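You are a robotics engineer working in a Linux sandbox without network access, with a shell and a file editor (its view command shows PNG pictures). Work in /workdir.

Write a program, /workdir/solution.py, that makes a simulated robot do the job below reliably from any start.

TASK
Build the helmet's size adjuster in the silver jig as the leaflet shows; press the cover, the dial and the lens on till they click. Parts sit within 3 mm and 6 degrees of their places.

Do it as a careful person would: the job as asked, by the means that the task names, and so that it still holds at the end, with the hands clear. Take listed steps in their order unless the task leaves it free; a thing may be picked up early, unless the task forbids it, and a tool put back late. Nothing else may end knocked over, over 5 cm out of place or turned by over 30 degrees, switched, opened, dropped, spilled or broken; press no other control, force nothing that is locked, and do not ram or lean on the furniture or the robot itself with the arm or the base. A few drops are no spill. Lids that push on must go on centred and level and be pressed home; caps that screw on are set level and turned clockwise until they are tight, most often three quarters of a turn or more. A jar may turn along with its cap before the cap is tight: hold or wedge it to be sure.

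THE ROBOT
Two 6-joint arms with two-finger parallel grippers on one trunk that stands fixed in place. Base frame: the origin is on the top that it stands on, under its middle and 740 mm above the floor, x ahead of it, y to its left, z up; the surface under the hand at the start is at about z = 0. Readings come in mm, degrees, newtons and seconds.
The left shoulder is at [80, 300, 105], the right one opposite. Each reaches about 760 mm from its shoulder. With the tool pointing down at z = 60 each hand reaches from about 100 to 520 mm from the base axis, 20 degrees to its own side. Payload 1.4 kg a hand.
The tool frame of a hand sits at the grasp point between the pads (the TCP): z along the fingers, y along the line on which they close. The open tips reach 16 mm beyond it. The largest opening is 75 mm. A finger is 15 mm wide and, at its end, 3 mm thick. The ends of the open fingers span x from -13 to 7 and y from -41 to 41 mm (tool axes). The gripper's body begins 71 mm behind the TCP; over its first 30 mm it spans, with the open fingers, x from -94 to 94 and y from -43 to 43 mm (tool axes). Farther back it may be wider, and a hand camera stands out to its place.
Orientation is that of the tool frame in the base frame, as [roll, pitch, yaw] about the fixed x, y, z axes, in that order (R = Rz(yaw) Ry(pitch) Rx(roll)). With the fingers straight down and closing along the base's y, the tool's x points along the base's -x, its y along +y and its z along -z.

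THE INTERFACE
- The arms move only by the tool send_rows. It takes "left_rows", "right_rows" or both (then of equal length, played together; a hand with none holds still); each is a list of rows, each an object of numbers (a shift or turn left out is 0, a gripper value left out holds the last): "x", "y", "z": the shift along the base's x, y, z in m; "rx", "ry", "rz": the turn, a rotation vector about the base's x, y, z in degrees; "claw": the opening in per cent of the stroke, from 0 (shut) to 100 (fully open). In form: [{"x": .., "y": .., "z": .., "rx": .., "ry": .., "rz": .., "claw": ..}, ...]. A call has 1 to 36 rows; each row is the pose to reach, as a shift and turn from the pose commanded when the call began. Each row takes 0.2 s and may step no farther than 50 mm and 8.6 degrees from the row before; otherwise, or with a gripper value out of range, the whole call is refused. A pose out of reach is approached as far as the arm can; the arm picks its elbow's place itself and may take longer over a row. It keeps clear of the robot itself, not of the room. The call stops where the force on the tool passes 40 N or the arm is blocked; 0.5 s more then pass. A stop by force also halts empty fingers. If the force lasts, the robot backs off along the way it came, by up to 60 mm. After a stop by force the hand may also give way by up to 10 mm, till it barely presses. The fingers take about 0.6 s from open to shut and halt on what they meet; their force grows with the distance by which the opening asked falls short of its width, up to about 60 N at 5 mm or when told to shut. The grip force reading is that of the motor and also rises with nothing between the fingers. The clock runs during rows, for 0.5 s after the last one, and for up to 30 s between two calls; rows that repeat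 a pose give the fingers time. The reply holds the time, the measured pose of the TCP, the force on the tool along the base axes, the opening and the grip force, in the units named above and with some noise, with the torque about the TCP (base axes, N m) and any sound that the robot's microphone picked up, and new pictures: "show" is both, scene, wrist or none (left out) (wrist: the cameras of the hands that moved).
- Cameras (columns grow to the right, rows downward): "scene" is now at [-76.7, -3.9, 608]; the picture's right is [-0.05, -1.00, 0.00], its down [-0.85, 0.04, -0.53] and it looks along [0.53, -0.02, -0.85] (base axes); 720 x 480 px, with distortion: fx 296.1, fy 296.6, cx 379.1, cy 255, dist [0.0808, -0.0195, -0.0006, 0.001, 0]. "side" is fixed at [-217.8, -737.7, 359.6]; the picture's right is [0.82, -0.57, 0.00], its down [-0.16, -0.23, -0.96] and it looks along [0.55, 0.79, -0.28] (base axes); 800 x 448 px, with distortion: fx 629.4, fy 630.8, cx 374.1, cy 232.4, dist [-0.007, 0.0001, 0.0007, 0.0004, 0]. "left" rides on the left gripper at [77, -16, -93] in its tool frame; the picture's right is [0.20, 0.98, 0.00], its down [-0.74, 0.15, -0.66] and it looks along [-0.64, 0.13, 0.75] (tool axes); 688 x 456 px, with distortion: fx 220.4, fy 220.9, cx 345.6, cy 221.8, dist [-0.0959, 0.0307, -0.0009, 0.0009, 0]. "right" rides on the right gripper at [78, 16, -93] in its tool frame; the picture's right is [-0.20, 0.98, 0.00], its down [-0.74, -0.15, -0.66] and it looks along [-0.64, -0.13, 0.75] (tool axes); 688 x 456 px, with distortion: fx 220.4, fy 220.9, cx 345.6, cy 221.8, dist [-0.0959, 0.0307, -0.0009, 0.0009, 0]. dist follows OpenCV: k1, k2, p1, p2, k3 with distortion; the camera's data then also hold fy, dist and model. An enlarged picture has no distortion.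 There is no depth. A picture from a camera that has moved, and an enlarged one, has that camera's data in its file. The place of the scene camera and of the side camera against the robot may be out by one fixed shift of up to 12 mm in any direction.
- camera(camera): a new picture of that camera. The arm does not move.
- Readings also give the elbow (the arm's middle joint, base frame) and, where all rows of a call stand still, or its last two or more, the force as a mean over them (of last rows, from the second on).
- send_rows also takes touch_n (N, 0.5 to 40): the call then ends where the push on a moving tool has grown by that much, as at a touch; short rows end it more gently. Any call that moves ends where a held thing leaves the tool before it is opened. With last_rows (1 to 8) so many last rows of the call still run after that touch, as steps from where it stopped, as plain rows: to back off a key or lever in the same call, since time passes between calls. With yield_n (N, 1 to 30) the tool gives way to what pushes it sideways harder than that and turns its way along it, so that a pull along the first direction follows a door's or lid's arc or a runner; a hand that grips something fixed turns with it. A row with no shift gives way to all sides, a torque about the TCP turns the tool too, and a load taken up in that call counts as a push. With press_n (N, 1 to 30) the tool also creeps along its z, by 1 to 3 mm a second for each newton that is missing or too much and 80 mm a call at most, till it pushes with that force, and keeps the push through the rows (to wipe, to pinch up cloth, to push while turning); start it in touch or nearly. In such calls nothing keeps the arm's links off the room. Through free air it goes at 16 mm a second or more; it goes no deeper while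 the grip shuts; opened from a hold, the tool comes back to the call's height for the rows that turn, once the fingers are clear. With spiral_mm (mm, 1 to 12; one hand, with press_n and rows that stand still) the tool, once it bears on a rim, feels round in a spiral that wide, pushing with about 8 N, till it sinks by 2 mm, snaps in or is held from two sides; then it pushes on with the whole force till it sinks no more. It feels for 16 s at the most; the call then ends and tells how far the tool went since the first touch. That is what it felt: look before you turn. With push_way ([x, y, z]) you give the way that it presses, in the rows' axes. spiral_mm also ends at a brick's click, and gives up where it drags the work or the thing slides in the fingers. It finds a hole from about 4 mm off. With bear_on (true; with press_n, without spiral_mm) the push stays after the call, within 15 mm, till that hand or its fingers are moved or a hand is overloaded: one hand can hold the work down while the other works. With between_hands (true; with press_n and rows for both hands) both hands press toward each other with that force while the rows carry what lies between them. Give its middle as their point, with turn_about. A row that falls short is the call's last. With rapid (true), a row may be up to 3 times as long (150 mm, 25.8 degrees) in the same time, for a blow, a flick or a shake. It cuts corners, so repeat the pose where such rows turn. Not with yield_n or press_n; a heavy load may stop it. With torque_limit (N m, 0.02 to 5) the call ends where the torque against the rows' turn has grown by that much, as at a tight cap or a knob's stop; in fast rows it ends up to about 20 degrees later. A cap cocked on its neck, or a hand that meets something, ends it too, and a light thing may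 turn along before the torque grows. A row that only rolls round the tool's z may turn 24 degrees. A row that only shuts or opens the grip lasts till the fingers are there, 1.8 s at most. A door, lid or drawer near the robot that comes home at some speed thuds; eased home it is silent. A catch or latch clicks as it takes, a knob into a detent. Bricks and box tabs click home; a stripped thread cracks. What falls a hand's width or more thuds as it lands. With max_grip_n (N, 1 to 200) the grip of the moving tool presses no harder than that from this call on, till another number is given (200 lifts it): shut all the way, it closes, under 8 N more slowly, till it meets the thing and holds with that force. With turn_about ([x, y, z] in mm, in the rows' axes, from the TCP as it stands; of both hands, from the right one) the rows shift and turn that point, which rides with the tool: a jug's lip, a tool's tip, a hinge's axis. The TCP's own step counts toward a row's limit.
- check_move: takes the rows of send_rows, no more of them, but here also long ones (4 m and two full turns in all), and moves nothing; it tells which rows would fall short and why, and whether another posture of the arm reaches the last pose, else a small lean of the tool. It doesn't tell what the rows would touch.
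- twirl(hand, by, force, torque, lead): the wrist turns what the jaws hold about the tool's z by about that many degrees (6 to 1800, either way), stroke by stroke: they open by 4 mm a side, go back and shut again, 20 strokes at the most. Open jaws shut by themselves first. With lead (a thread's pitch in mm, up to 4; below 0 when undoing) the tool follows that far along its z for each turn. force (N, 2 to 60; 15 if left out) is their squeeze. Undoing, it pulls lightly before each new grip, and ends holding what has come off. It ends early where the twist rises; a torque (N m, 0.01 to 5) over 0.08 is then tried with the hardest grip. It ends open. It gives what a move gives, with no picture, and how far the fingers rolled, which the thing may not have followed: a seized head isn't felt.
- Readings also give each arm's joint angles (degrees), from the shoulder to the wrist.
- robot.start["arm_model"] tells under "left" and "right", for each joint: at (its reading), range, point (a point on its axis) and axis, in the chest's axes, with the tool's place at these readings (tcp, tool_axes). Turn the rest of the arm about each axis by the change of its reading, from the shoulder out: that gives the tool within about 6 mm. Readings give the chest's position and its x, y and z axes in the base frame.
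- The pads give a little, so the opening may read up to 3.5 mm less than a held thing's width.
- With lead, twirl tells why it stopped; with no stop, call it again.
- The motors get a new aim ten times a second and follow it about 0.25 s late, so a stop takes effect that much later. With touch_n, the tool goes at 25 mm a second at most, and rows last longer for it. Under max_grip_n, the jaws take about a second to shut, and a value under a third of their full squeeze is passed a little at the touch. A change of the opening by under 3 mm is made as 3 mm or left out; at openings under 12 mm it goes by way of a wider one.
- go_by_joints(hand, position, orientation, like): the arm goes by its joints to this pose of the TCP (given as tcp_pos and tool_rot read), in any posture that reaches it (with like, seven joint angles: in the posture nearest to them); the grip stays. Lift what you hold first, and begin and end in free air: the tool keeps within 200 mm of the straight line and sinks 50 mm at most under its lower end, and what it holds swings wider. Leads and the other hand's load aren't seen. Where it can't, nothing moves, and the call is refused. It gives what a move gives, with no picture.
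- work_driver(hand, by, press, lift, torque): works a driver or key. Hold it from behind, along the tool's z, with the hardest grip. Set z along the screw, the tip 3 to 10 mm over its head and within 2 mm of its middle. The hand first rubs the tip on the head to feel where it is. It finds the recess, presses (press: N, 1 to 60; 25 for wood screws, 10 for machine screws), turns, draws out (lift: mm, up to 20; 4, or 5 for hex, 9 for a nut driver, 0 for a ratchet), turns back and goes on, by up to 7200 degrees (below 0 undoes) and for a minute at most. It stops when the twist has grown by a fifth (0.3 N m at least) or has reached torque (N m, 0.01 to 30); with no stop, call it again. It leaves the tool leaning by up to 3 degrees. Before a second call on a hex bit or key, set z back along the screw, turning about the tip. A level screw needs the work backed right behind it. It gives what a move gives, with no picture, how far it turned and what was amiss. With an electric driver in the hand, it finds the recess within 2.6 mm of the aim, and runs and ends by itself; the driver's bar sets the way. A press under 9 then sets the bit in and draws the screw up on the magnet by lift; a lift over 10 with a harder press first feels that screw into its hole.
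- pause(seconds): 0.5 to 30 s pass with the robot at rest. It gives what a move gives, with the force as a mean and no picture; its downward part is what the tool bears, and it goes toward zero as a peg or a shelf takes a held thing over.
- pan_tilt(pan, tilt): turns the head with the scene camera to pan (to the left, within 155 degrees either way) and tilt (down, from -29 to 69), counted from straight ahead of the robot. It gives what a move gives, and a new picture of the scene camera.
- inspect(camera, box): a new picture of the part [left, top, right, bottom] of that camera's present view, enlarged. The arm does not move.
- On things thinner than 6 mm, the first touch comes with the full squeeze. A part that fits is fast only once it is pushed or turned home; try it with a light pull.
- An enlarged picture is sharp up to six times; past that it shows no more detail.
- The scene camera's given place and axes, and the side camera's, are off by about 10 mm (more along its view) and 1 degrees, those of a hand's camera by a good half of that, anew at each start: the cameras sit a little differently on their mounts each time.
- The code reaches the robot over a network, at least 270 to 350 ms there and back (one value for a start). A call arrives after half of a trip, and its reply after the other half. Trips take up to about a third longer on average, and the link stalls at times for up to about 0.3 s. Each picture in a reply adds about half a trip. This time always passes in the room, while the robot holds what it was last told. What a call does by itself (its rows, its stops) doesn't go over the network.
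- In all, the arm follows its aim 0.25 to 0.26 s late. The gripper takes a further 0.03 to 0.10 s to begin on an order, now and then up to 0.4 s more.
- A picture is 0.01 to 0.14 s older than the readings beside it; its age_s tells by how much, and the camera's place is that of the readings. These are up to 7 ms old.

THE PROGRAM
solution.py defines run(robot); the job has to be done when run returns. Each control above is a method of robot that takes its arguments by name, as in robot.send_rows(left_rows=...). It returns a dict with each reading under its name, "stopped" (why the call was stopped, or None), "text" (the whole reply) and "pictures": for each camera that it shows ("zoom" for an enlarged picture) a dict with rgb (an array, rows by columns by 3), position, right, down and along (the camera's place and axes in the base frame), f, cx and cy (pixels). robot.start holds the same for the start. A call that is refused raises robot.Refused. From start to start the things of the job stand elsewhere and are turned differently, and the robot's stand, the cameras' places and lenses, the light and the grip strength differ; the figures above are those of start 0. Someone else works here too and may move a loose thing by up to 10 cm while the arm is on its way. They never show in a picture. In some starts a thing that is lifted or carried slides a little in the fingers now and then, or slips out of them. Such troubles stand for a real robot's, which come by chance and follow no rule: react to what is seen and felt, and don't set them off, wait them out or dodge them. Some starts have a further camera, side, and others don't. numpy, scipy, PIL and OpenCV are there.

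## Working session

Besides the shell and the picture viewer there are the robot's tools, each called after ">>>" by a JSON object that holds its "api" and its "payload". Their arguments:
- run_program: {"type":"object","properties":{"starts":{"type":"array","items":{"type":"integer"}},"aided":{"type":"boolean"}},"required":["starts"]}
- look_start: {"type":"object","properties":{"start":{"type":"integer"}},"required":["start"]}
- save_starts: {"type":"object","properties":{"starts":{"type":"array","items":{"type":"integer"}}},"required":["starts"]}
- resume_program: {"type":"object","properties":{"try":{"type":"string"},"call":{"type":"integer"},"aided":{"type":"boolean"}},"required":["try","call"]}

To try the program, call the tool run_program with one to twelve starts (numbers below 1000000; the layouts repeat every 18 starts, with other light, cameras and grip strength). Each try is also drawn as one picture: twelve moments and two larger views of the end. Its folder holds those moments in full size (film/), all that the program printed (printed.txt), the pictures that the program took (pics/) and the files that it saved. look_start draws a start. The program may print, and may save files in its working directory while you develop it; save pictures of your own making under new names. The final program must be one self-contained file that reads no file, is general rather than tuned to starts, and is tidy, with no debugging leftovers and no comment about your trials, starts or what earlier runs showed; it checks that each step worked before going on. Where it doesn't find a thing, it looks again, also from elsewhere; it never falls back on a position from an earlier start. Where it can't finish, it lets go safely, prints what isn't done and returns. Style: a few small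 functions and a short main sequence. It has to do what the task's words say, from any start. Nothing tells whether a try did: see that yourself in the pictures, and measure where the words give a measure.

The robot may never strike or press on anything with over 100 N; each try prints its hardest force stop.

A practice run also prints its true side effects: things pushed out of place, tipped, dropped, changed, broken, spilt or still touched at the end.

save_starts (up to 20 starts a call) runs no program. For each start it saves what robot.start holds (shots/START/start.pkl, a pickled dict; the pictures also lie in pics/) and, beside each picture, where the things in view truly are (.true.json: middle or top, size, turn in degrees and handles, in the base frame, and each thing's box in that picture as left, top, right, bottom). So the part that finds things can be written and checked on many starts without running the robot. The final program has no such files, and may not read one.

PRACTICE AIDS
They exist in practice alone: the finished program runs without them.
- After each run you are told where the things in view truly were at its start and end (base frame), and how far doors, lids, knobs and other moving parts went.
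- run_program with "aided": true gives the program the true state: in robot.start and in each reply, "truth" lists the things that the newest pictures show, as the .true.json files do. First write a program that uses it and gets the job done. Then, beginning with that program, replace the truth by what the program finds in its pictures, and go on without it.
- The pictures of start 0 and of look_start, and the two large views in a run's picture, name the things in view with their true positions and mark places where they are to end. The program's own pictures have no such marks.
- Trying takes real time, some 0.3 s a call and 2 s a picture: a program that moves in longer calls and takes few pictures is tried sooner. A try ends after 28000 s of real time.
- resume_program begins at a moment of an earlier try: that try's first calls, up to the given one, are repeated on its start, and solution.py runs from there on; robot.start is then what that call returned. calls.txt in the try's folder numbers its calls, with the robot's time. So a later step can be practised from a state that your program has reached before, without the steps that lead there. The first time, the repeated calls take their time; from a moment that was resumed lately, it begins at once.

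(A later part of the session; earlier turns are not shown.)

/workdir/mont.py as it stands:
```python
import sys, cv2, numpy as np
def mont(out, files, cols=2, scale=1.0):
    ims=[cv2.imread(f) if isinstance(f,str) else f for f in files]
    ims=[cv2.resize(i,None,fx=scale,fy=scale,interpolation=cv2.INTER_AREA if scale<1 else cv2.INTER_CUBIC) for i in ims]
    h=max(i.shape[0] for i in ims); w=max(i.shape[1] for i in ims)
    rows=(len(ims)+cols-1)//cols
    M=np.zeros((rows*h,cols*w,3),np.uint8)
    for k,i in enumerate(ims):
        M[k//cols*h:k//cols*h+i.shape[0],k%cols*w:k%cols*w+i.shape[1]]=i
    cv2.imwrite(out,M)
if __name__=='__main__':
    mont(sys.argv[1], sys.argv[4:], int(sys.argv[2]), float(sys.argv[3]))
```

```bash
cd /workdir && sed -n 1370,1720p solution.py
```

```text
        if share < 0.6:
            wider = locate(jig.shape, view, jig.pose, 35, (10, 10, 5, 2, 2, 4), 10)
            seen, share = max((seen, share), wider, key=SECOND)
        if share < CONFIRMED:
            raise Trouble("the jig doesn't look as it should")
        arm.correct(seen, jig.pose)

    def employ(self, arm):
        """Get the other arm out of the way, and let this one take its bearings if it has none."""
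        self.park(next(other for other in self.arms if other is not arm))
        if arm.oriented:
            return
        for _ in self.looks_at(arm, self.jig.pose[:3, 3]):
            with contextlib.suppress(Trouble):
                arm.calibrate()
                self.sight_jig(arm, rough=True)
                arm.oriented = True
                return
        raise Trouble(f"the {arm.side} arm can't take its bearings")


# ---------------------------------------------------------------- picking up and setting down

def gripping(arm, part):
    return -5 < arm.opening() - part.grip[2] < 3


def leans_of(part, T):
    """Other ways, as turns in its own frame, in which a part may rest that is thought to be at T."""
    if toppled(T):
        return [rot(T[2, :3], a) for a in (0, 10, -10, 180, 170, -170)]
    roll, pitch = np.minimum(12, 400 / np.abs(part.shape.points).max(axis=0)[1::-1])
    leans = [rot("x", a) for a in (0, roll, -roll)] + [rot("y", a) for a in (pitch, -pitch)]
    return leans + [R @ rot("z", 180) for R in leans if part.rests is PROPPED]


def sight_part(arm, part, T, least=CONFIRMED, rough=True):
    """Measure with the hand's camera where a part lies that is expected at T. Returns whether it showed."""
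    T = lying(T) if toppled(T) else T
    shape, view = part.looks(T), arm.look(part.extent(T, 28 if rough else 5))
    if rough:
        seen, share = locate(shape, view, T, 32, (10, 10, 7, 3, 3, 4), 12 if part.round else 6, leans_of(part, T))
    else:
        seen, share = locate(shape, view, T, 4, (2, 2, 1, 1.5, 1.5, 2), 12 * toppled(T))
    if share < least:
        part.misses.append(T[:3, 3])
    else:
        part.pose = lying(seen) if toppled(T) else seen
    return share >= least


def sight_held(held, view):
    """Measure how a part sits in the fingers; if it doesn't show as well as before, it may have slid."""
    shape, expected = held.part.looks(held.pose()), held.pose()
    seen, share = fit(shape, [view], expected, (0.7, 0.7, 0.5, 1, 1, 1), (3, 2, 1.5, 1, 1))
    if share < 0.9 * held.share:
        leans = [rot(held.hold[1, :3], angle) for angle in (0, 5, -5, 11, -11, 18, -18)]
        seen, share = max((seen, share), locate(shape, view, expected, 8, [2] * 6, 0, leans), key=SECOND)
    if share < CONFIRMED or not gripping(held.arm, held.part):
        raise Trouble(f"the {held.part.name} isn't held as it should be")
    held.hold, held.share = inv(held.arm.pose()) @ seen, share


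def reach_for(bench, part, height):
    """Take an open hand to this height over a part, for the best grasp to which there is a way. Returns the grasp."""
    for _ in range(40):
        grasp = bench.planner.pick(part, bench.jig.pose)
        arm, T = grasp.arm, part.pose @ grasp.tool
        bench.employ(arm)
        part.attempts.append((arm, T))
        try:
            bench.go(arm, backed(T, height), part.grip[2] + GAP, onward=[backed(T, -3), raised(T, 28)])
            return grasp
        except NoWay:
            part.barred.append(part.attempts.pop())
    raise Trouble(f"the {part.name} is out of reach")


def approach(bench, part):
    """Bring a hand just over a part, and measure the part from there. Returns the grasp."""
    clear = part.shape.corners()[:, 2].max() - part.grip[1] + 3
    for _ in range(4):
        grasp, thought = reach_for(bench, part, clear + 20), part.pose
        if not sight_part(grasp.arm, part, thought):
            break
        twist = upright((0, 0, 0), -yaw_of(inv(thought) @ part.pose) * part.round)
        T = part.pose @ twist @ grasp.tool
        if norm(gap(thought, part.pose @ twist)) < 12 and grasp.arm.slack(T, backed(T, clear)) > 1:
            if grasp.arm.can_follow([backed(T, clear), backed(T, -2)]):
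                grasp.arm.settle(backed(T, clear), 1.5, 2, 1.5)
                if not sight_part(grasp.arm, part, part.pose, rough=False):
                    break
                return replace(grasp, tool=twist @ grasp.tool)
        part.attempts.pop()
    raise Trouble(f"the {part.name} isn't where it seemed to be")


def squared(hold):
    """A part's pose in the tool frame, once the fingers have set it square between them."""
    up = hold[:3, 2]
    return turned_about(FINGERTIP, rot(np.cross(up, up * (1, 0, 1)), math.degrees(1))) @ hold


def take(bench, part, grasp):
    """Pick a part up."""
    arm, T = grasp.arm, part.pose @ grasp.tool
    arm.move(backed(T, 3), 0.3)
    arm.settle(T, 1.0, 0.8, 1.2, tries=8)
    held = Held(arm, part, squared(inv(arm.pose()) @ part.pose))
    if norm(gap(T, arm.pose())[:3]) > 4:
        raise Trouble(f"the fingers don't get round the {part.name}")
    arm.grip(0)
    if not gripping(arm, part):
        raise Trouble(f"the fingers missed the {part.name}")
    bench.held = held
    arm.move(raised(arm.pose(), 28))
    sight_held(held, arm.look(part.extent(held.pose(), 6)))
    part.attempts.pop()
    return held


def let_go(bench):
    arm, part = bench.held.arm, bench.held.part
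    arm.ease()
    arm.grip(max(arm.opening() + 6, part.grip[2] + GAP))
    bench.held = None
    arm.move(backed(arm.pose(), 32))


def carry_aside(bench, held):
    """Take the held part over the best free place to which there is a way. Returns that place."""
    for _ in range(12):
        goal = bench.planner.spot(held.arm, held.part, held.hold, bench.jig.pose)
        T = held.tool_for(goal)
        try:
            bench.go(held.arm, raised(T, 28), onward=[T, backed(T, 32)])
            return goal
        except NoWay:
            held.part.barred.append((held.arm, T))
    raise Trouble(f"there is no way to a free place for the {held.part.name}")


def set_down(bench, held):
    """Put the held part in a free place on the bench."""
    arm, goal = held.arm, carry_aside(bench, held)
    arm.settle(held.tool_for(goal, 7), 3, 2, 3)
    for _ in range(3):
        if arm.load() < 3:
            arm.press(3, rows=6)
    held.part.pose = at_rest(held.pose())
    let_go(bench)


def free_hands(bench):
    """Put down what is held, and take the hands away from the work."""
    held = bench.held
    if held:
        held.part.pose = at_rest(held.pose())
        held.arm.ease()
        held.arm.move(raised(held.arm.pose(), 25))
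        if held.arm.opening() > 3:
            set_down(bench, held)
        bench.held = None
    for arm in bench.arms:
        if arm.pose()[2, 3] < 70:
            arm.ease()
            arm.grip(arm.opening() + 8)
            arm.move(backed(arm.pose(), 32))


# ---------------------------------------------------------------- building

PROBES = [rot("z", 137.5 * k) @ (0.45 * math.sqrt(k), 0, 0) for k in range(24)]  # a spiral round the aim


def sight_seated(bench, part, view, reach):
    """Where a part in the jig shows if it sits at the height that is expected, and the share of its edges that show."""
    view.screens += bench.screens(but=part)
    doubt = 0.7, 0.7, 0.1, 0.1, 0.1, 3 if part.round else 1
    seen, share = locate(part.detail, view, part.pose, reach, doubt, 12 * part.round)
    return upright((*seen[:2, 3], part.pose[2, 3]), yaw_of(seen)), share


def align(bench, held, goal, height):
    """Bring the held part to this height over its seat, looking at the jig, at the part and at what it goes onto,
    till the looks tell nothing new. Returns the seat."""
    arm, part = held.arm, held.part
    base = next((other for other in bench.parts if other.name == part.onto), None)
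    for _ in range(3):
        arm.settle(held.tool_for(goal, height), 1.2, 1.5, 1.0, tries=4)
        before = held.pose()
        bench.sight_jig(arm)
        view = arm.look(np.r_[part.extent(held.pose(), 6), part.extent(raised(goal, -8), 6)])
        sight_held(held, view)
        if arm.slack(held.tool_for(goal), held.tool_for(goal, height)) < 1 or lean_of(inv(held.hold)) > 24:
            raise Trouble(f"the {part.name} can't be seated as it is held")
        if base:
            T, share = sight_seated(bench, base, view, 1)
            if share > CONFIRMED and norm(gap(bench.jig.pose, T)[:2]) < 2:
                base.pose = T
            goal = moved(goal, gap(goal, base.pose)[:3] * (1, 1, 0))
        if norm(gap(before, held.pose())) < 2:
            break
    return goal


def lower(held, goal):
    """Lower the held part till it bears on something; twist a round one that catches. Returns whether it went in."""
    arm, part = held.arm, held.part

    def home():
        miss = gap(goal, held.pose())
        return miss[2] < (3.5 if part.push else 2.5) and norm(miss[:2]) < 4.5

    arm.settle(held.tool_for(goal, part.entry + 3), 0.5, 1.2, 0.4, tries=5)
    for height in np.linspace(part.entry + 3, 0, math.ceil(part.entry / 6 + 1.5))[1:]:
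        if arm.load() < 4:
            arm.move(held.tool_for(goal, height), 0.15)
    arm.press(6)
    if part.round and not home():
        arm.wring(held.pose()[:3, 3], 6)
    return home()


def insert(bench, held, goal):
    """Put the held part into its seat and let go of it. If it catches, lift it and try a little to the side."""
    arm, part = held.arm, held.part
    top = max(apply(thing.pose, thing.shape.corners())[:, 2].max() for thing in bench.things
              if thing is bench.jig or thing in bench.parts and thing.fitted)
    hover = max(part.entry + 16, top - goal[2, 3] + 10)
    bench.go(arm, held.tool_for(goal, hover))
    goal = align(bench, held, goal, hover)
    for offset in PROBES:
        goal = align(bench, held, goal, part.entry + 4)
        if lower(held, moved(goal, offset)):
            part.pose = goal
            return let_go(bench)
        if gap(goal, held.pose())[2] > part.entry + 4:
            raise Trouble(f"something is in the way of the {part.name}")
        arm.ease()
        arm.move(raised(arm.pose(), 5))
    raise Trouble(f"the {part.name} won't go in")


def sits_right(bench, arm, part):
    """Look whether a part sits in its seat; one that sits too high or askew seems to lie to the side."""
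    goal = part.pose
    part.pose = raised(goal, 1.2 * bool(part.push and not arm.clicked))
    bench.sight_jig(arm)
    T, share = sight_seated(bench, part, arm.look(part.extent(part.pose, 10)), 5 if part.round else 18)
    miss = gap(part.pose, T)
    in_place = norm(gap(bench.jig.pose @ part.seat, T)[:2]) < 2.6
    right = share > CONFIRMED and in_place and (part.round or abs(miss[5]) < 4)
    part.pose = upright(goal[:3, 3] + 0.7 * miss[:3], yaw_of(T)) if right else goal
    return right


def press_home(arm, part):
    """Press on the middle of a part with the fingertips till it clicks."""
    opening, level = part.push
    turns = [downward(yaw, tilt) for yaw in range(0, 360, 15) for tilt in (0, 8, 16)]
    T = min((pose(R, apply(part.pose, (0, 0, level)) - R @ FINGERTIP) for R in turns),
            key=lambda T: strain(arm, T, raised(T, 25)) + lean_of(T) + 0.1 * norm(gap(T, arm.pose())[3:]))
    arm.follow(arm.between(arm.pose(), raised(T, 22), 0.5), opening)
    arm.settle(raised(T, 5), 0.8, 1.5, 3)
    for force, rows in (5, 6), (14, 6), (24, 8), (30, 14):
        if not arm.clicked:
            arm.press(force, rows)
    for _ in range(5):
        if not arm.clicked and arm.load() < 35 and not arm.reply["stopped"]:
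            arm.send([np.r_[0, 0, -2.0 * k, 0, 0, 0] for k in (1, 2, 2)])
    arm.ease()
    arm.move(raised(arm.pose(), 25))


def finish(bench, arm, part):
    """See that a part sits in its seat, and press it till it clicks if it has to; if in doubt, look from elsewhere."""
    for _ in itertools.chain([None], bench.looks_at(arm, part.pose[:3, 3])):
        with contextlib.suppress(Trouble):
            if sits_right(bench, arm, part):
                if part.push and not arm.clicked:
                    press_home(arm, part)
                if arm.clicked or not part.push:
                    break
    else:
        if not (part.push and arm.clicked):
            raise Trouble(f"the {part.name} doesn't sit right")
    part.fitted, part.clarity = True, math.inf


def doubtful(part):
    return part.clarity < SURE or part.missed_at(part.pose)


def advance(bench, part):
    """Carry a part, or one that is in its way, to its next place."""
    planner, jig = bench.planner, bench.jig.pose
    if doubtful(part) or toppled(part.pose):
        bench.scout(part)
    blocker = (planner.in_the_way(part, part.pose, 0) or planner.in_the_way(part, raised(jig @ part.seat, -5), 5)
               or planner.pick(part, jig).blocker)
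    if blocker and doubtful(blocker):
        return bench.scout(blocker)
    held = take(bench, blocker or part, approach(bench, blocker or part))
    cost, goal, blocker = planner.seating(held.arm, held.part, held.hold, jig)
    if held.part is not part or cost == math.inf or blocker:
        return set_down(bench, held)
    held.arm.clicked = False
    insert(bench, held, goal)
    finish(bench, held.arm, part)


def fit_part(bench, part):
    look_again = part.clarity < SURE
    for _ in range(14):
        try:
            if look_again:
                free_hands(bench)
                bench.survey([part])
                look_again = False
            advance(bench, part)
        except Trouble as trouble:
            print(f"Trying again, as {trouble}.")
            look_again = True
        if part.fitted:
            return
    raise Trouble(f"the {part.name} could not be fitted")


def withdraw(bench):
    """Leave the hands empty and clear of the work."""
    for _ in range(3):
        with contextlib.suppress(Trouble):
            free_hands(bench)
            for arm in bench.arms:
                bench.park(arm)
            return
    print("The hands could not be taken clear.")


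def run(robot):
    bench = Bench(robot)
    try:
        bench.take_stock()
        for part in bench.parts:
            fit_part(bench, part)
        print("The size adjuster is built.")
    except Trouble as trouble:
        print(f"Stopped, as {trouble}. Not fitted:", ", ".join(part.name for part in bench.loose()))
    withdraw(bench)
```

>>> {"api": "run_program", "payload": {"starts": [233,234,235,236,262,219,221,222,223,224,225,228]}}

```text
start 233: the program ran to its end; ended at 765 s after 477 calls; force stops 0; side effects: none; picture: runs/051_start233/film.png
truly, at the start (base frame, mm): adjuster housing middle [166.0, 64.0, 13.0], turned -175.0 degrees; toothed band middle [226.0, -47.0, 7.0], turned -144.0 degrees; toothed band middle [201.0, 325.0, 15.0], turned -64.0 degrees; pinion middle [351.0, 21.0, 24.0], turned -30.0 degrees; ratchet ring middle [408.0, -275.0, 14.0], turned -83.0 degrees; brass spacer middle [405.0, -380.0, 17.0], turned -90.0 degrees; lamp board middle [330.0, -276.0, 5.0], turned 148.0 degrees; adjuster cover middle [219.0, 352.0, 5.0], turned -39.0 degrees; ribbed dial middle [419.0, 92.0, 10.0], turned -37.0 degrees; lamp lens middle [152.0, -153.0, 6.0], turned -154.0 degrees; leaflet middle [590.0, -61.0, 133.0], turned -84.0 degrees
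truly, at the end (base frame, mm): adjuster housing middle [340.0, -40.0, 25.0], turned -90.0 degrees; toothed band middle [340.0, 11.0, 22.0], turned -90.0 degrees; toothed band middle [340.0, -90.0, 25.0], turned 90.0 degrees; pinion middle [340.0, -41.0, 27.0], turned 125.0 degrees; ratchet ring middle [340.0, -41.0, 30.0], turned 44.0 degrees; brass spacer middle [340.0, -41.0, 36.0], turned -64.0 degrees; lamp board middle [340.0, -40.0, 47.0], turned -96.0 degrees; adjuster cover middle [340.0, -40.0, 21.0], turned -90.0 degrees; ribbed dial middle [340.0, -40.0, 36.0], turned -124.0 degrees; lamp lens middle [340.0, -41.0, 52.0], turned -65.0 degrees
The size adjuster is built.

start 234: the program ran to its end; ended at 695 s after 488 calls; force stops 0; side effects: none; picture: runs/051_start234/film.png
truly, at the start (base frame, mm): adjuster housing middle [345.0, 199.0, 13.0], turned 91.0 degrees; toothed band middle [251.0, 63.0, 7.0], turned -122.0 degrees; toothed band middle [241.0, 295.0, 14.0], turned 41.0 degrees; pinion middle [449.0, 28.0, 12.0], turned -58.0 degrees; ratchet ring middle [396.0, -274.0, 10.0], turned -101.0 degrees; brass spacer middle [405.0, -380.0, 17.0], turned -90.0 degrees; lamp board middle [434.0, -124.0, 5.0], turned 56.0 degrees; adjuster cover middle [184.0, 300.0, 5.0], turned 14.0 degrees; ribbed dial middle [224.0, -299.0, 10.0], turned 139.0 degrees; lamp lens middle [519.0, -299.0, 6.0], turned 172.0 degrees; leaflet middle [640.0, -38.0, 133.0], turned -101.0 degrees
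truly, at the end (base frame, mm): adjuster housing middle [340.0, -40.0, 25.0], turned 90.0 degrees; toothed band middle [340.0, 11.0, 22.0], turned -90.0 degrees; toothed band middle [340.0, -91.0, 25.0], turned 90.0 degrees; pinion middle [341.0, -40.0, 27.0], turned -74.0 degrees; ratchet ring middle [341.0, -40.0, 30.0], turned -51.0 degrees; lamp board middle [341.0, -40.0, 47.0], turned -53.0 degrees; adjuster cover middle [340.0, -40.0, 21.0], turned 90.0 degrees; ribbed dial middle [340.0, -40.0, 36.0], turned -173.0 degrees; lamp lens middle [340.0, -40.0, 52.0], turned -122.0 degrees
The size adjuster is built.

start 235: the program ran to its end; ended at 744 s after 498 calls; force stops 0; side effects: none; picture: runs/051_start235/film.png
truly, at the start (base frame, mm): adjuster housing middle [462.0, 68.0, 13.0], turned -89.0 degrees; toothed band middle [268.0, 406.0, 7.0], turned 136.0 degrees; toothed band middle [215.0, 250.0, 7.0], turned 146.0 degrees; pinion middle [276.0, -56.0, 12.0], turned 160.0 degrees; ratchet ring middle [402.0, -233.0, 10.0], turned -91.0 degrees; brass spacer middle [405.0, -330.0, 17.0], turned -90.0 degrees; lamp board middle [142.0, -152.0, 5.0], turned -148.0 degrees; adjuster cover middle [585.0, 257.0, 5.0], turned 144.0 degrees; ribbed dial middle [460.0, -166.0, 10.0], turned -58.0 degrees; lamp lens middle [475.0, -234.0, 6.0], turned -58.0 degrees; leaflet middle [625.0, -61.0, 133.0], turned -86.0 degrees
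truly, at the end (base frame, mm): adjuster housing middle [340.0, 10.0, 25.0], turned -90.0 degrees; toothed band middle [340.0, -40.0, 25.0], turned 90.0 degrees; toothed band middle [340.0, 61.0, 22.0], turned -90.0 degrees; pinion middle [340.0, 10.0, 27.0], turned 89.0 degrees; ratchet ring middle [339.0, 10.0, 30.0], turned -65.0 degrees; brass spacer middle [339.0, 10.0, 36.0], turned -164.0 degrees; lamp board middle [340.0, 11.0, 47.0], turned 85.0 degrees; adjuster cover middle [340.0, 10.0, 21.0], turned 90.0 degrees; ribbed dial middle [340.0, 10.0, 36.0], turned -82.0 degrees; lamp lens middle [340.0, 10.0, 52.0], turned -146.0 degrees
The size adjuster is built.

start 236: the program ran to its end; ended at 904 s after 565 calls; force stops 0; side effects: none; picture: runs/051_start236/film.png
truly, at the start (base frame, mm): adjuster housing middle [451.0, 122.0, 13.0], turned 73.0 degrees; toothed band middle [416.0, 341.0, 11.0], turned -164.0 degrees; toothed band middle [162.0, 407.0, 7.0], turned -138.0 degrees; pinion middle [420.0, -70.0, 12.0], turned -129.0 degrees; ratchet ring middle [407.0, -180.0, 10.0], turned -94.0 degrees; brass spacer middle [405.0, -280.0, 17.0], turned -90.0 degrees; lamp board middle [225.0, -91.0, 5.0], turned 4.0 degrees; adjuster cover middle [157.0, 479.0, 5.0], turned -92.0 degrees; ribbed dial middle [212.0, 98.0, 10.0], turned -41.0 degrees; lamp lens middle [272.0, -126.0, 6.0], turned -172.0 degrees; leaflet middle [634.0, 78.0, 133.0], turned -88.0 degrees
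truly, at the end (base frame, mm): adjuster housing middle [340.0, 60.0, 25.0], turned -90.0 degrees; toothed band middle [340.0, 110.0, 22.0], turned -90.0 degrees; toothed band middle [341.0, 10.0, 25.0], turned 90.0 degrees; pinion middle [340.0, 61.0, 27.0], turned 62.0 degrees; ratchet ring middle [341.0, 61.0, 30.0], turned 118.0 degrees; brass spacer middle [341.0, 61.0, 36.0], turned 108.0 degrees; lamp board middle [340.0, 61.0, 47.0], turned 4.0 degrees; adjuster cover middle [340.0, 60.0, 21.0], turned 90.0 degrees; ribbed dial middle [340.0, 60.0, 36.0], turned -26.0 degrees; lamp lens middle [340.0, 60.0, 52.0], turned -46.0 degrees
Trying again, as the housing isn't where it seemed to be.
Trying again, as the left band isn't where it seemed to be.
Trying again, as the right band can't be seated as it is held.
The size adjuster is built.

start 262: the program ran to its end; ended at 766 s after 502 calls; force stops 0; side effects: none; picture: runs/051_start262/film.png
truly, at the start (base frame, mm): adjuster housing middle [347.0, 62.0, 13.0], turned 116.0 degrees; toothed band middle [182.0, 35.0, 16.0], turned 67.0 degrees; toothed band middle [366.0, 266.0, 19.0], turned -79.0 degrees; pinion middle [375.0, -398.0, 12.0], turned 6.0 degrees; ratchet ring middle [305.0, -270.0, 18.0], turned -90.0 degrees; brass spacer middle [305.0, -330.0, 17.0], turned -90.0 degrees; lamp board middle [426.0, -401.0, 5.0], turned 167.0 degrees; adjuster cover middle [123.0, 53.0, 5.0], turned -6.0 degrees; ribbed dial middle [60.0, -111.0, 10.0], turned 57.0 degrees; lamp lens middle [209.0, -205.0, 6.0], turned -13.0 degrees; leaflet middle [494.0, -124.0, 133.0], turned -91.0 degrees
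truly, at the end (base frame, mm): adjuster housing middle [240.0, 10.0, 25.0], turned 90.0 degrees; toothed band middle [240.0, 60.0, 22.0], turned -91.0 degrees; toothed band middle [239.0, -40.0, 25.0], turned 90.0 degrees; pinion middle [239.0, 10.0, 27.0], turned 86.0 degrees; ratchet ring middle [239.0, 11.0, 30.0], turned -31.0 degrees; brass spacer middle [238.0, 11.0, 36.0], turned -13.0 degrees; lamp board middle [239.0, 10.0, 47.0], turned -124.0 degrees; adjuster cover middle [240.0, 10.0, 21.0], turned -90.0 degrees; ribbed dial middle [240.0, 10.0, 36.0], turned 56.0 degrees; lamp lens middle [240.0, 10.0, 52.0], turned -29.0 degrees
The size adjuster is built.

start 219: the program ran to its end; ended at 756 s after 482 calls; force stops 0; side effects: none; picture: runs/051_start219/film.png
truly, at the start (base frame, mm): adjuster housing middle [446.0, 44.0, 13.0], turned 96.0 degrees; toothed band middle [213.0, 195.0, 7.0], turned -128.0 degrees; toothed band middle [328.0, 425.0, 10.0], turned 179.0 degrees; pinion middle [323.0, 54.0, 24.0], turned 148.0 degrees; ratchet ring middle [415.0, -180.0, 10.0], turned -87.0 degrees; brass spacer middle [405.0, -280.0, 17.0], turned -90.0 degrees; lamp board middle [159.0, -110.0, 5.0], turned 172.0 degrees; adjuster cover middle [430.0, 221.0, 5.0], turned 26.0 degrees; ribbed dial middle [307.0, -128.0, 10.0], turned 119.0 degrees; lamp lens middle [454.0, -64.0, 6.0], turned 17.0 degrees; leaflet middle [616.0, 42.0, 133.0], turned -86.0 degrees
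truly, at the end (base frame, mm): adjuster housing middle [340.0, 60.0, 25.0], turned 90.0 degrees; toothed band middle [340.0, 111.0, 22.0], turned -89.0 degrees; toothed band middle [340.0, 9.0, 25.0], turned 89.0 degrees; pinion middle [341.0, 61.0, 27.0], turned -179.0 degrees; ratchet ring middle [340.0, 61.0, 30.0], turned 87.0 degrees; brass spacer middle [341.0, 61.0, 36.0], turned 118.0 degrees; lamp board middle [341.0, 60.0, 47.0], turned -134.0 degrees; adjuster cover middle [340.0, 60.0, 21.0], turned -90.0 degrees; ribbed dial middle [340.0, 60.0, 36.0], turned 37.0 degrees; lamp lens middle [340.0, 60.0, 52.0], turned 47.0 degrees
Trying again, as the pinion isn't where it seemed to be.
The size adjuster is built.

start 221: the program ran to its end; ended at 912 s after 653 calls; force stops 0; side effects: none; picture: runs/051_start221/film.png
truly, at the start (base frame, mm): adjuster housing middle [186.0, 381.0, 13.0], turned 109.0 degrees; toothed band middle [466.0, 376.0, 19.0], turned 75.0 degrees; toothed band middle [245.0, 82.0, 7.0], turned 105.0 degrees; pinion middle [411.0, 50.0, 12.0], turned -120.0 degrees; ratchet ring middle [409.0, -202.0, 14.0], turned -94.0 degrees; brass spacer middle [405.0, -280.0, 17.0], turned -90.0 degrees; lamp board middle [418.0, -64.0, 5.0], turned -134.0 degrees; adjuster cover middle [291.0, 430.0, 5.0], turned -146.0 degrees; ribbed dial middle [253.0, -275.0, 10.0], turned 62.0 degrees; lamp lens middle [223.0, -203.0, 6.0], turned 83.0 degrees; leaflet middle [618.0, 0.0, 133.0], turned -101.0 degrees
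truly, at the end (base frame, mm): adjuster housing middle [340.0, 60.0, 25.0], turned -90.0 degrees; toothed band middle [340.0, 10.0, 25.0], turned 90.0 degrees; toothed band middle [341.0, 110.0, 22.0], turned -90.0 degrees; pinion middle [340.0, 60.0, 27.0], turned -58.0 degrees; ratchet ring middle [341.0, 60.0, 30.0], turned -106.0 degrees; brass spacer middle [340.0, 60.0, 36.0], turned 157.0 degrees; lamp board middle [340.0, 61.0, 47.0], turned 134.0 degrees; adjuster cover middle [340.0, 60.0, 21.0], turned 90.0 degrees; ribbed dial middle [340.0, 60.0, 36.0], turned -159.0 degrees; lamp lens middle [340.0, 60.0, 52.0], turned -23.0 degrees
The size adjuster is built.

start 222: the program ran to its end; ended at 849 s after 573 calls; force stops 0; side effects: none; picture: runs/051_start222/film.png
truly, at the start (base frame, mm): adjuster housing middle [86.0, 452.0, 13.0], turned 34.0 degrees; toothed band middle [163.0, 163.0, 14.0], turned 69.0 degrees; toothed band middle [400.0, 453.0, 17.0], turned -34.0 degrees; pinion middle [417.0, 113.0, 12.0], turned -112.0 degrees; ratchet ring middle [354.0, -129.0, 10.0], turned -88.0 degrees; brass spacer middle [355.0, -230.0, 17.0], turned -90.0 degrees; lamp board middle [207.0, 28.0, 5.0], turned -59.0 degrees; adjuster cover middle [167.0, 223.0, 5.0], turned 77.0 degrees; ribbed dial middle [166.0, -132.0, 10.0], turned -66.0 degrees; lamp lens middle [209.0, -54.0, 6.0], turned 141.0 degrees; leaflet middle [602.0, 160.0, 133.0], turned -90.0 degrees
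truly, at the end (base frame, mm): adjuster housing middle [290.0, 110.0, 25.0], turned -90.0 degrees; toothed band middle [290.0, 160.0, 22.0], turned -90.0 degrees; toothed band middle [290.0, 59.0, 25.0], turned 90.0 degrees; pinion middle [290.0, 110.0, 27.0], turned -46.0 degrees; ratchet ring middle [290.0, 110.0, 30.0], turned -180.0 degrees; lamp board middle [290.0, 111.0, 47.0], turned -41.0 degrees; adjuster cover middle [290.0, 110.0, 21.0], turned 90.0 degrees; ribbed dial middle [290.0, 110.0, 36.0], turned -132.0 degrees; lamp lens middle [290.0, 110.0, 52.0], turned 172.0 degrees
The size adjuster is built.

start 223: the program ran to its end; ended at 768 s after 529 calls; force stops 0; side effects: none; picture: runs/051_start223/film.png
truly, at the start (base frame, mm): adjuster housing middle [172.0, 89.0, 13.0], turned -93.0 degrees; toothed band middle [194.0, 301.0, 12.0], turned 100.0 degrees; toothed band middle [393.0, 243.0, 11.0], turned -54.0 degrees; pinion middle [335.0, 86.0, 24.0], turned -83.0 degrees; ratchet ring middle [406.0, -180.0, 10.0], turned -97.0 degrees; brass spacer middle [405.0, -280.0, 17.0], turned -90.0 degrees; lamp board middle [502.0, -150.0, 5.0], turned 90.0 degrees; adjuster cover middle [212.0, 410.0, 5.0], turned -90.0 degrees; ribbed dial middle [144.0, -218.0, 10.0], turned 39.0 degrees; lamp lens middle [446.0, 75.0, 6.0], turned 67.0 degrees; leaflet middle [632.0, 106.0, 133.0], turned -84.0 degrees
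truly, at the end (base frame, mm): adjuster housing middle [340.0, 60.0, 25.0], turned -90.0 degrees; toothed band middle [340.0, 10.0, 25.0], turned 90.0 degrees; toothed band middle [340.0, 111.0, 22.0], turned -90.0 degrees; pinion middle [340.0, 59.0, 27.0], turned -97.0 degrees; ratchet ring middle [340.0, 59.0, 30.0], turned 151.0 degrees; brass spacer middle [340.0, 59.0, 36.0], turned -107.0 degrees; lamp board middle [340.0, 59.0, 47.0], turned -21.0 degrees; adjuster cover middle [340.0, 60.0, 21.0], turned 90.0 degrees; ribbed dial middle [340.0, 60.0, 36.0], turned -20.0 degrees; lamp lens middle [340.0, 60.0, 52.0], turned 129.0 degrees
The size adjuster is built.

start 224: the program ran to its end; ended at 714 s after 496 calls; force stops 0; side effects: none; picture: runs/051_start224/film.png
truly, at the start (base frame, mm): adjuster housing middle [200.0, -45.0, 13.0], turned 2.0 degrees; toothed band middle [327.0, 342.0, 14.0], turned 137.0 degrees; toothed band middle [499.0, 242.0, 14.0], turned -33.0 degrees; pinion middle [222.0, -211.0, 12.0], turned -67.0 degrees; ratchet ring middle [404.0, -285.0, 10.0], turned -81.0 degrees; brass spacer middle [405.0, -380.0, 17.0], turned -90.0 degrees; lamp board middle [460.0, -188.0, 5.0], turned 105.0 degrees; adjuster cover middle [164.0, 130.0, 5.0], turned 12.0 degrees; ribbed dial middle [286.0, -317.0, 10.0], turned -10.0 degrees; lamp lens middle [296.0, -244.0, 6.0], turned -7.0 degrees; leaflet middle [653.0, -51.0, 133.0], turned -96.0 degrees
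truly, at the end (base frame, mm): adjuster housing middle [340.0, -40.0, 25.0], turned 90.0 degrees; toothed band middle [341.0, -91.0, 25.0], turned 90.0 degrees; toothed band middle [341.0, 10.0, 22.0], turned -90.0 degrees; pinion middle [341.0, -41.0, 27.0], turned -41.0 degrees; ratchet ring middle [341.0, -41.0, 30.0], turned 14.0 degrees; lamp board middle [341.0, -41.0, 47.0], turned 122.0 degrees; adjuster cover middle [340.0, -40.0, 21.0], turned 90.0 degrees; ribbed dial middle [340.0, -40.0, 36.0], turned 39.0 degrees; lamp lens middle [340.0, -40.0, 52.0], turned 20.0 degrees
Trying again, as the housing isn't where it seemed to be.
The size adjuster is built.

start 225: the program ran to its end; ended at 790 s after 537 calls; force stops 0; side effects: none; picture: runs/051_start225/film.png
truly, at the start (base frame, mm): adjuster housing middle [140.0, 180.0, 13.0], turned 61.0 degrees; toothed band middle [372.0, 40.0, 21.0], turned -173.0 degrees; toothed band middle [517.0, 247.0, 14.0], turned -30.0 degrees; pinion middle [240.0, -73.0, 12.0], turned -52.0 degrees; ratchet ring middle [405.0, -320.0, 18.0], turned -90.0 degrees; brass spacer middle [405.0, -380.0, 17.0], turned -90.0 degrees; lamp board middle [265.0, -26.0, 5.0], turned 92.0 degrees; adjuster cover middle [170.0, -32.0, 5.0], turned -62.0 degrees; ribbed dial middle [163.0, -125.0, 10.0], turned 76.0 degrees; lamp lens middle [335.0, -213.0, 6.0], turned -35.0 degrees; leaflet middle [600.0, -77.0, 133.0], turned -98.0 degrees
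truly, at the end (base frame, mm): adjuster housing middle [340.0, -40.0, 25.0], turned 90.0 degrees; toothed band middle [340.0, 11.0, 22.0], turned -90.0 degrees; toothed band middle [340.0, -91.0, 25.0], turned 90.0 degrees; pinion middle [341.0, -39.0, 27.0], turned 20.0 degrees; ratchet ring middle [341.0, -39.0, 30.0], turned -107.0 degrees; brass spacer middle [341.0, -39.0, 36.0], turned -26.0 degrees; lamp board middle [341.0, -39.0, 47.0], turned 160.0 degrees; adjuster cover middle [340.0, -40.0, 21.0], turned -90.0 degrees; ribbed dial middle [340.0, -40.0, 36.0], turned 118.0 degrees; lamp lens middle [340.0, -40.0, 52.0], turned 106.0 degrees
The size adjuster is built.

start 228: the program ran to its end; ended at 710 s after 481 calls; force stops 0; side effects: none; picture: runs/051_start228/film.png
truly, at the start (base frame, mm): adjuster housing middle [450.0, 62.0, 13.0], turned -133.0 degrees; toothed band middle [286.0, 303.0, 7.0], turned -147.0 degrees; toothed band middle [233.0, -34.0, 7.0], turned 124.0 degrees; pinion middle [231.0, -240.0, 12.0], turned -160.0 degrees; ratchet ring middle [405.0, -270.0, 18.0], turned -94.0 degrees; brass spacer middle [405.0, -330.0, 17.0], turned -90.0 degrees; lamp board middle [356.0, -365.0, 5.0], turned 52.0 degrees; adjuster cover middle [590.0, 258.0, 5.0], turned 55.0 degrees; ribbed dial middle [302.0, -328.0, 10.0], turned 69.0 degrees; lamp lens middle [478.0, -321.0, 6.0], turned -25.0 degrees; leaflet middle [631.0, -107.0, 133.0], turned -85.0 degrees
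truly, at the end (base frame, mm): adjuster housing middle [340.0, 10.0, 25.0], turned -90.0 degrees; toothed band middle [340.0, -41.0, 25.0], turned 90.0 degrees; toothed band middle [341.0, 60.0, 22.0], turned -90.0 degrees; pinion middle [341.0, 10.0, 27.0], turned -55.0 degrees; ratchet ring middle [341.0, 11.0, 30.0], turned -123.0 degrees; brass spacer middle [340.0, 10.0, 36.0], turned -50.0 degrees; lamp board middle [341.0, 10.0, 47.0], turned 17.0 degrees; adjuster cover middle [340.0, 10.0, 21.0], turned 90.0 degrees; ribbed dial middle [340.0, 10.0, 36.0], turned 45.0 degrees; lamp lens middle [340.0, 10.0, 52.0], turned 110.0 degrees
The size adjuster is built.
```

View /workdir/runs/051_start234/film.png

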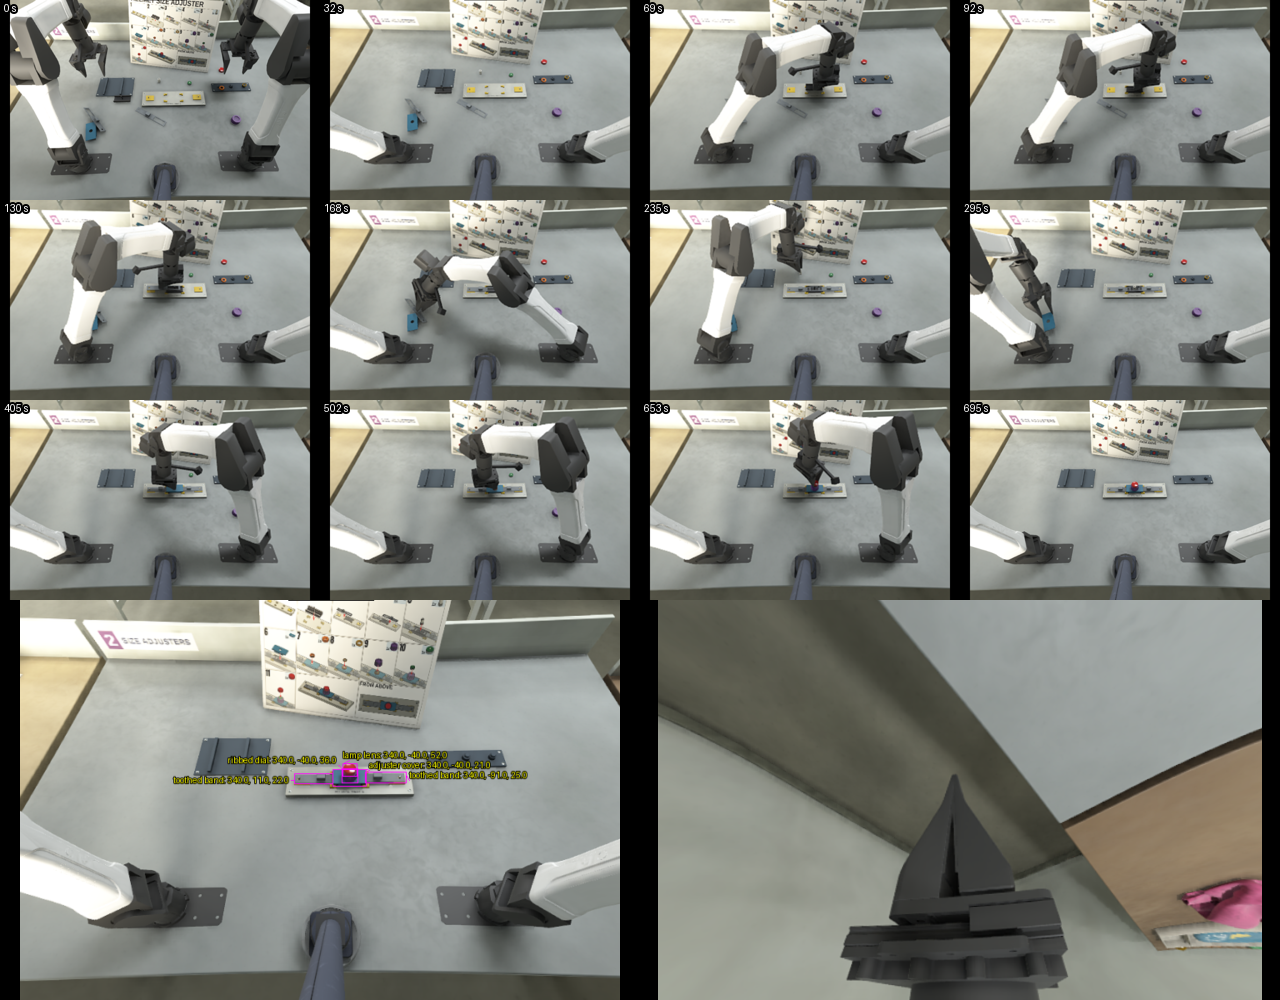

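```bash
cd /workdir && cp solution.py solution_051_final.py && ls runs/051_start234 && ls runs/051_start234/pics | wc -l && tail -5 runs/051_start234/calls.txt && cat runs/051_start234/printed.txt | tail; for s in 233 234 235 236 262 219 221 222 223 224 225 228; do echo -n "$s snaps: "; grep -c -i "snap\|click" runs/051_start$s/calls.txt; done
```

```text
calls.txt
film
film.png
pics
printed.txt
solution.py
240
484 685.2 s send_rows
485 686.6 s send_rows
486 688.0 s send_rows
487 688.4 s check_move
488 694.8 s send_rows
The size adjuster is built.
233 snaps: 0
234 snaps: 0
235 snaps: 0
236 snaps: 0
262 snaps: 0
219 snaps: 0
221 snaps: 0
222 snaps: 0
223 snaps: 0
224 snaps: 0
225 snaps: 0
228 snaps: 0
```

```bash
cd /workdir && cat ov.py; ls runs/051_start234/pics | head -20; python - <<'E'
import cv2, glob, numpy as np
# the pictures in each run in which most brass-coloured pixels lie near the middle, latest first
rows=[]
for s in (234,222,224):
    fs=sorted(glob.glob(f'runs/051_start{s}/pics/*.png'))
    print(s,len(fs))
    tiles=[cv2.resize(cv2.imread(f),(213,142)) for f in fs[-42:]]
    for t,f in zip(tiles,fs[-42:]): cv2.putText(t,f.split('/')[-1][:3],(2,14),0,0.5,(0,255,255),1)
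    im=np.vstack([np.hstack(tiles[i:i+7]) for i in range(0,42,7)])
    cv2.imwrite(f'v/sp{s}.png',im)
E
```

```text
import sys,glob
from mont import mont
# ov.py run cols scale idx...   -> v/a.png
run=sorted(glob.glob('runs/%s*'%sys.argv[1]))[-1]
fs=[f for i in sys.argv[4:] for f in sorted(glob.glob('%s/ov/%03d*.jpg'%(run,int(i))))]
mont('v/a.png',fs,int(sys.argv[2]),float(sys.argv[3]))
000_left.json
000_left.png
000_right.json
000_right.png
000_scene.json
000_scene.png
000_side.json
000_side.png
001_scene.json
001_scene.png
007_zoom.json
007_zoom.png
009_zoom.json
009_zoom.png
010_zoom.json
010_zoom.png
011_zoom.json
011_zoom.png
012_zoom.json
012_zoom.png
234 120
222 151
224 131
```

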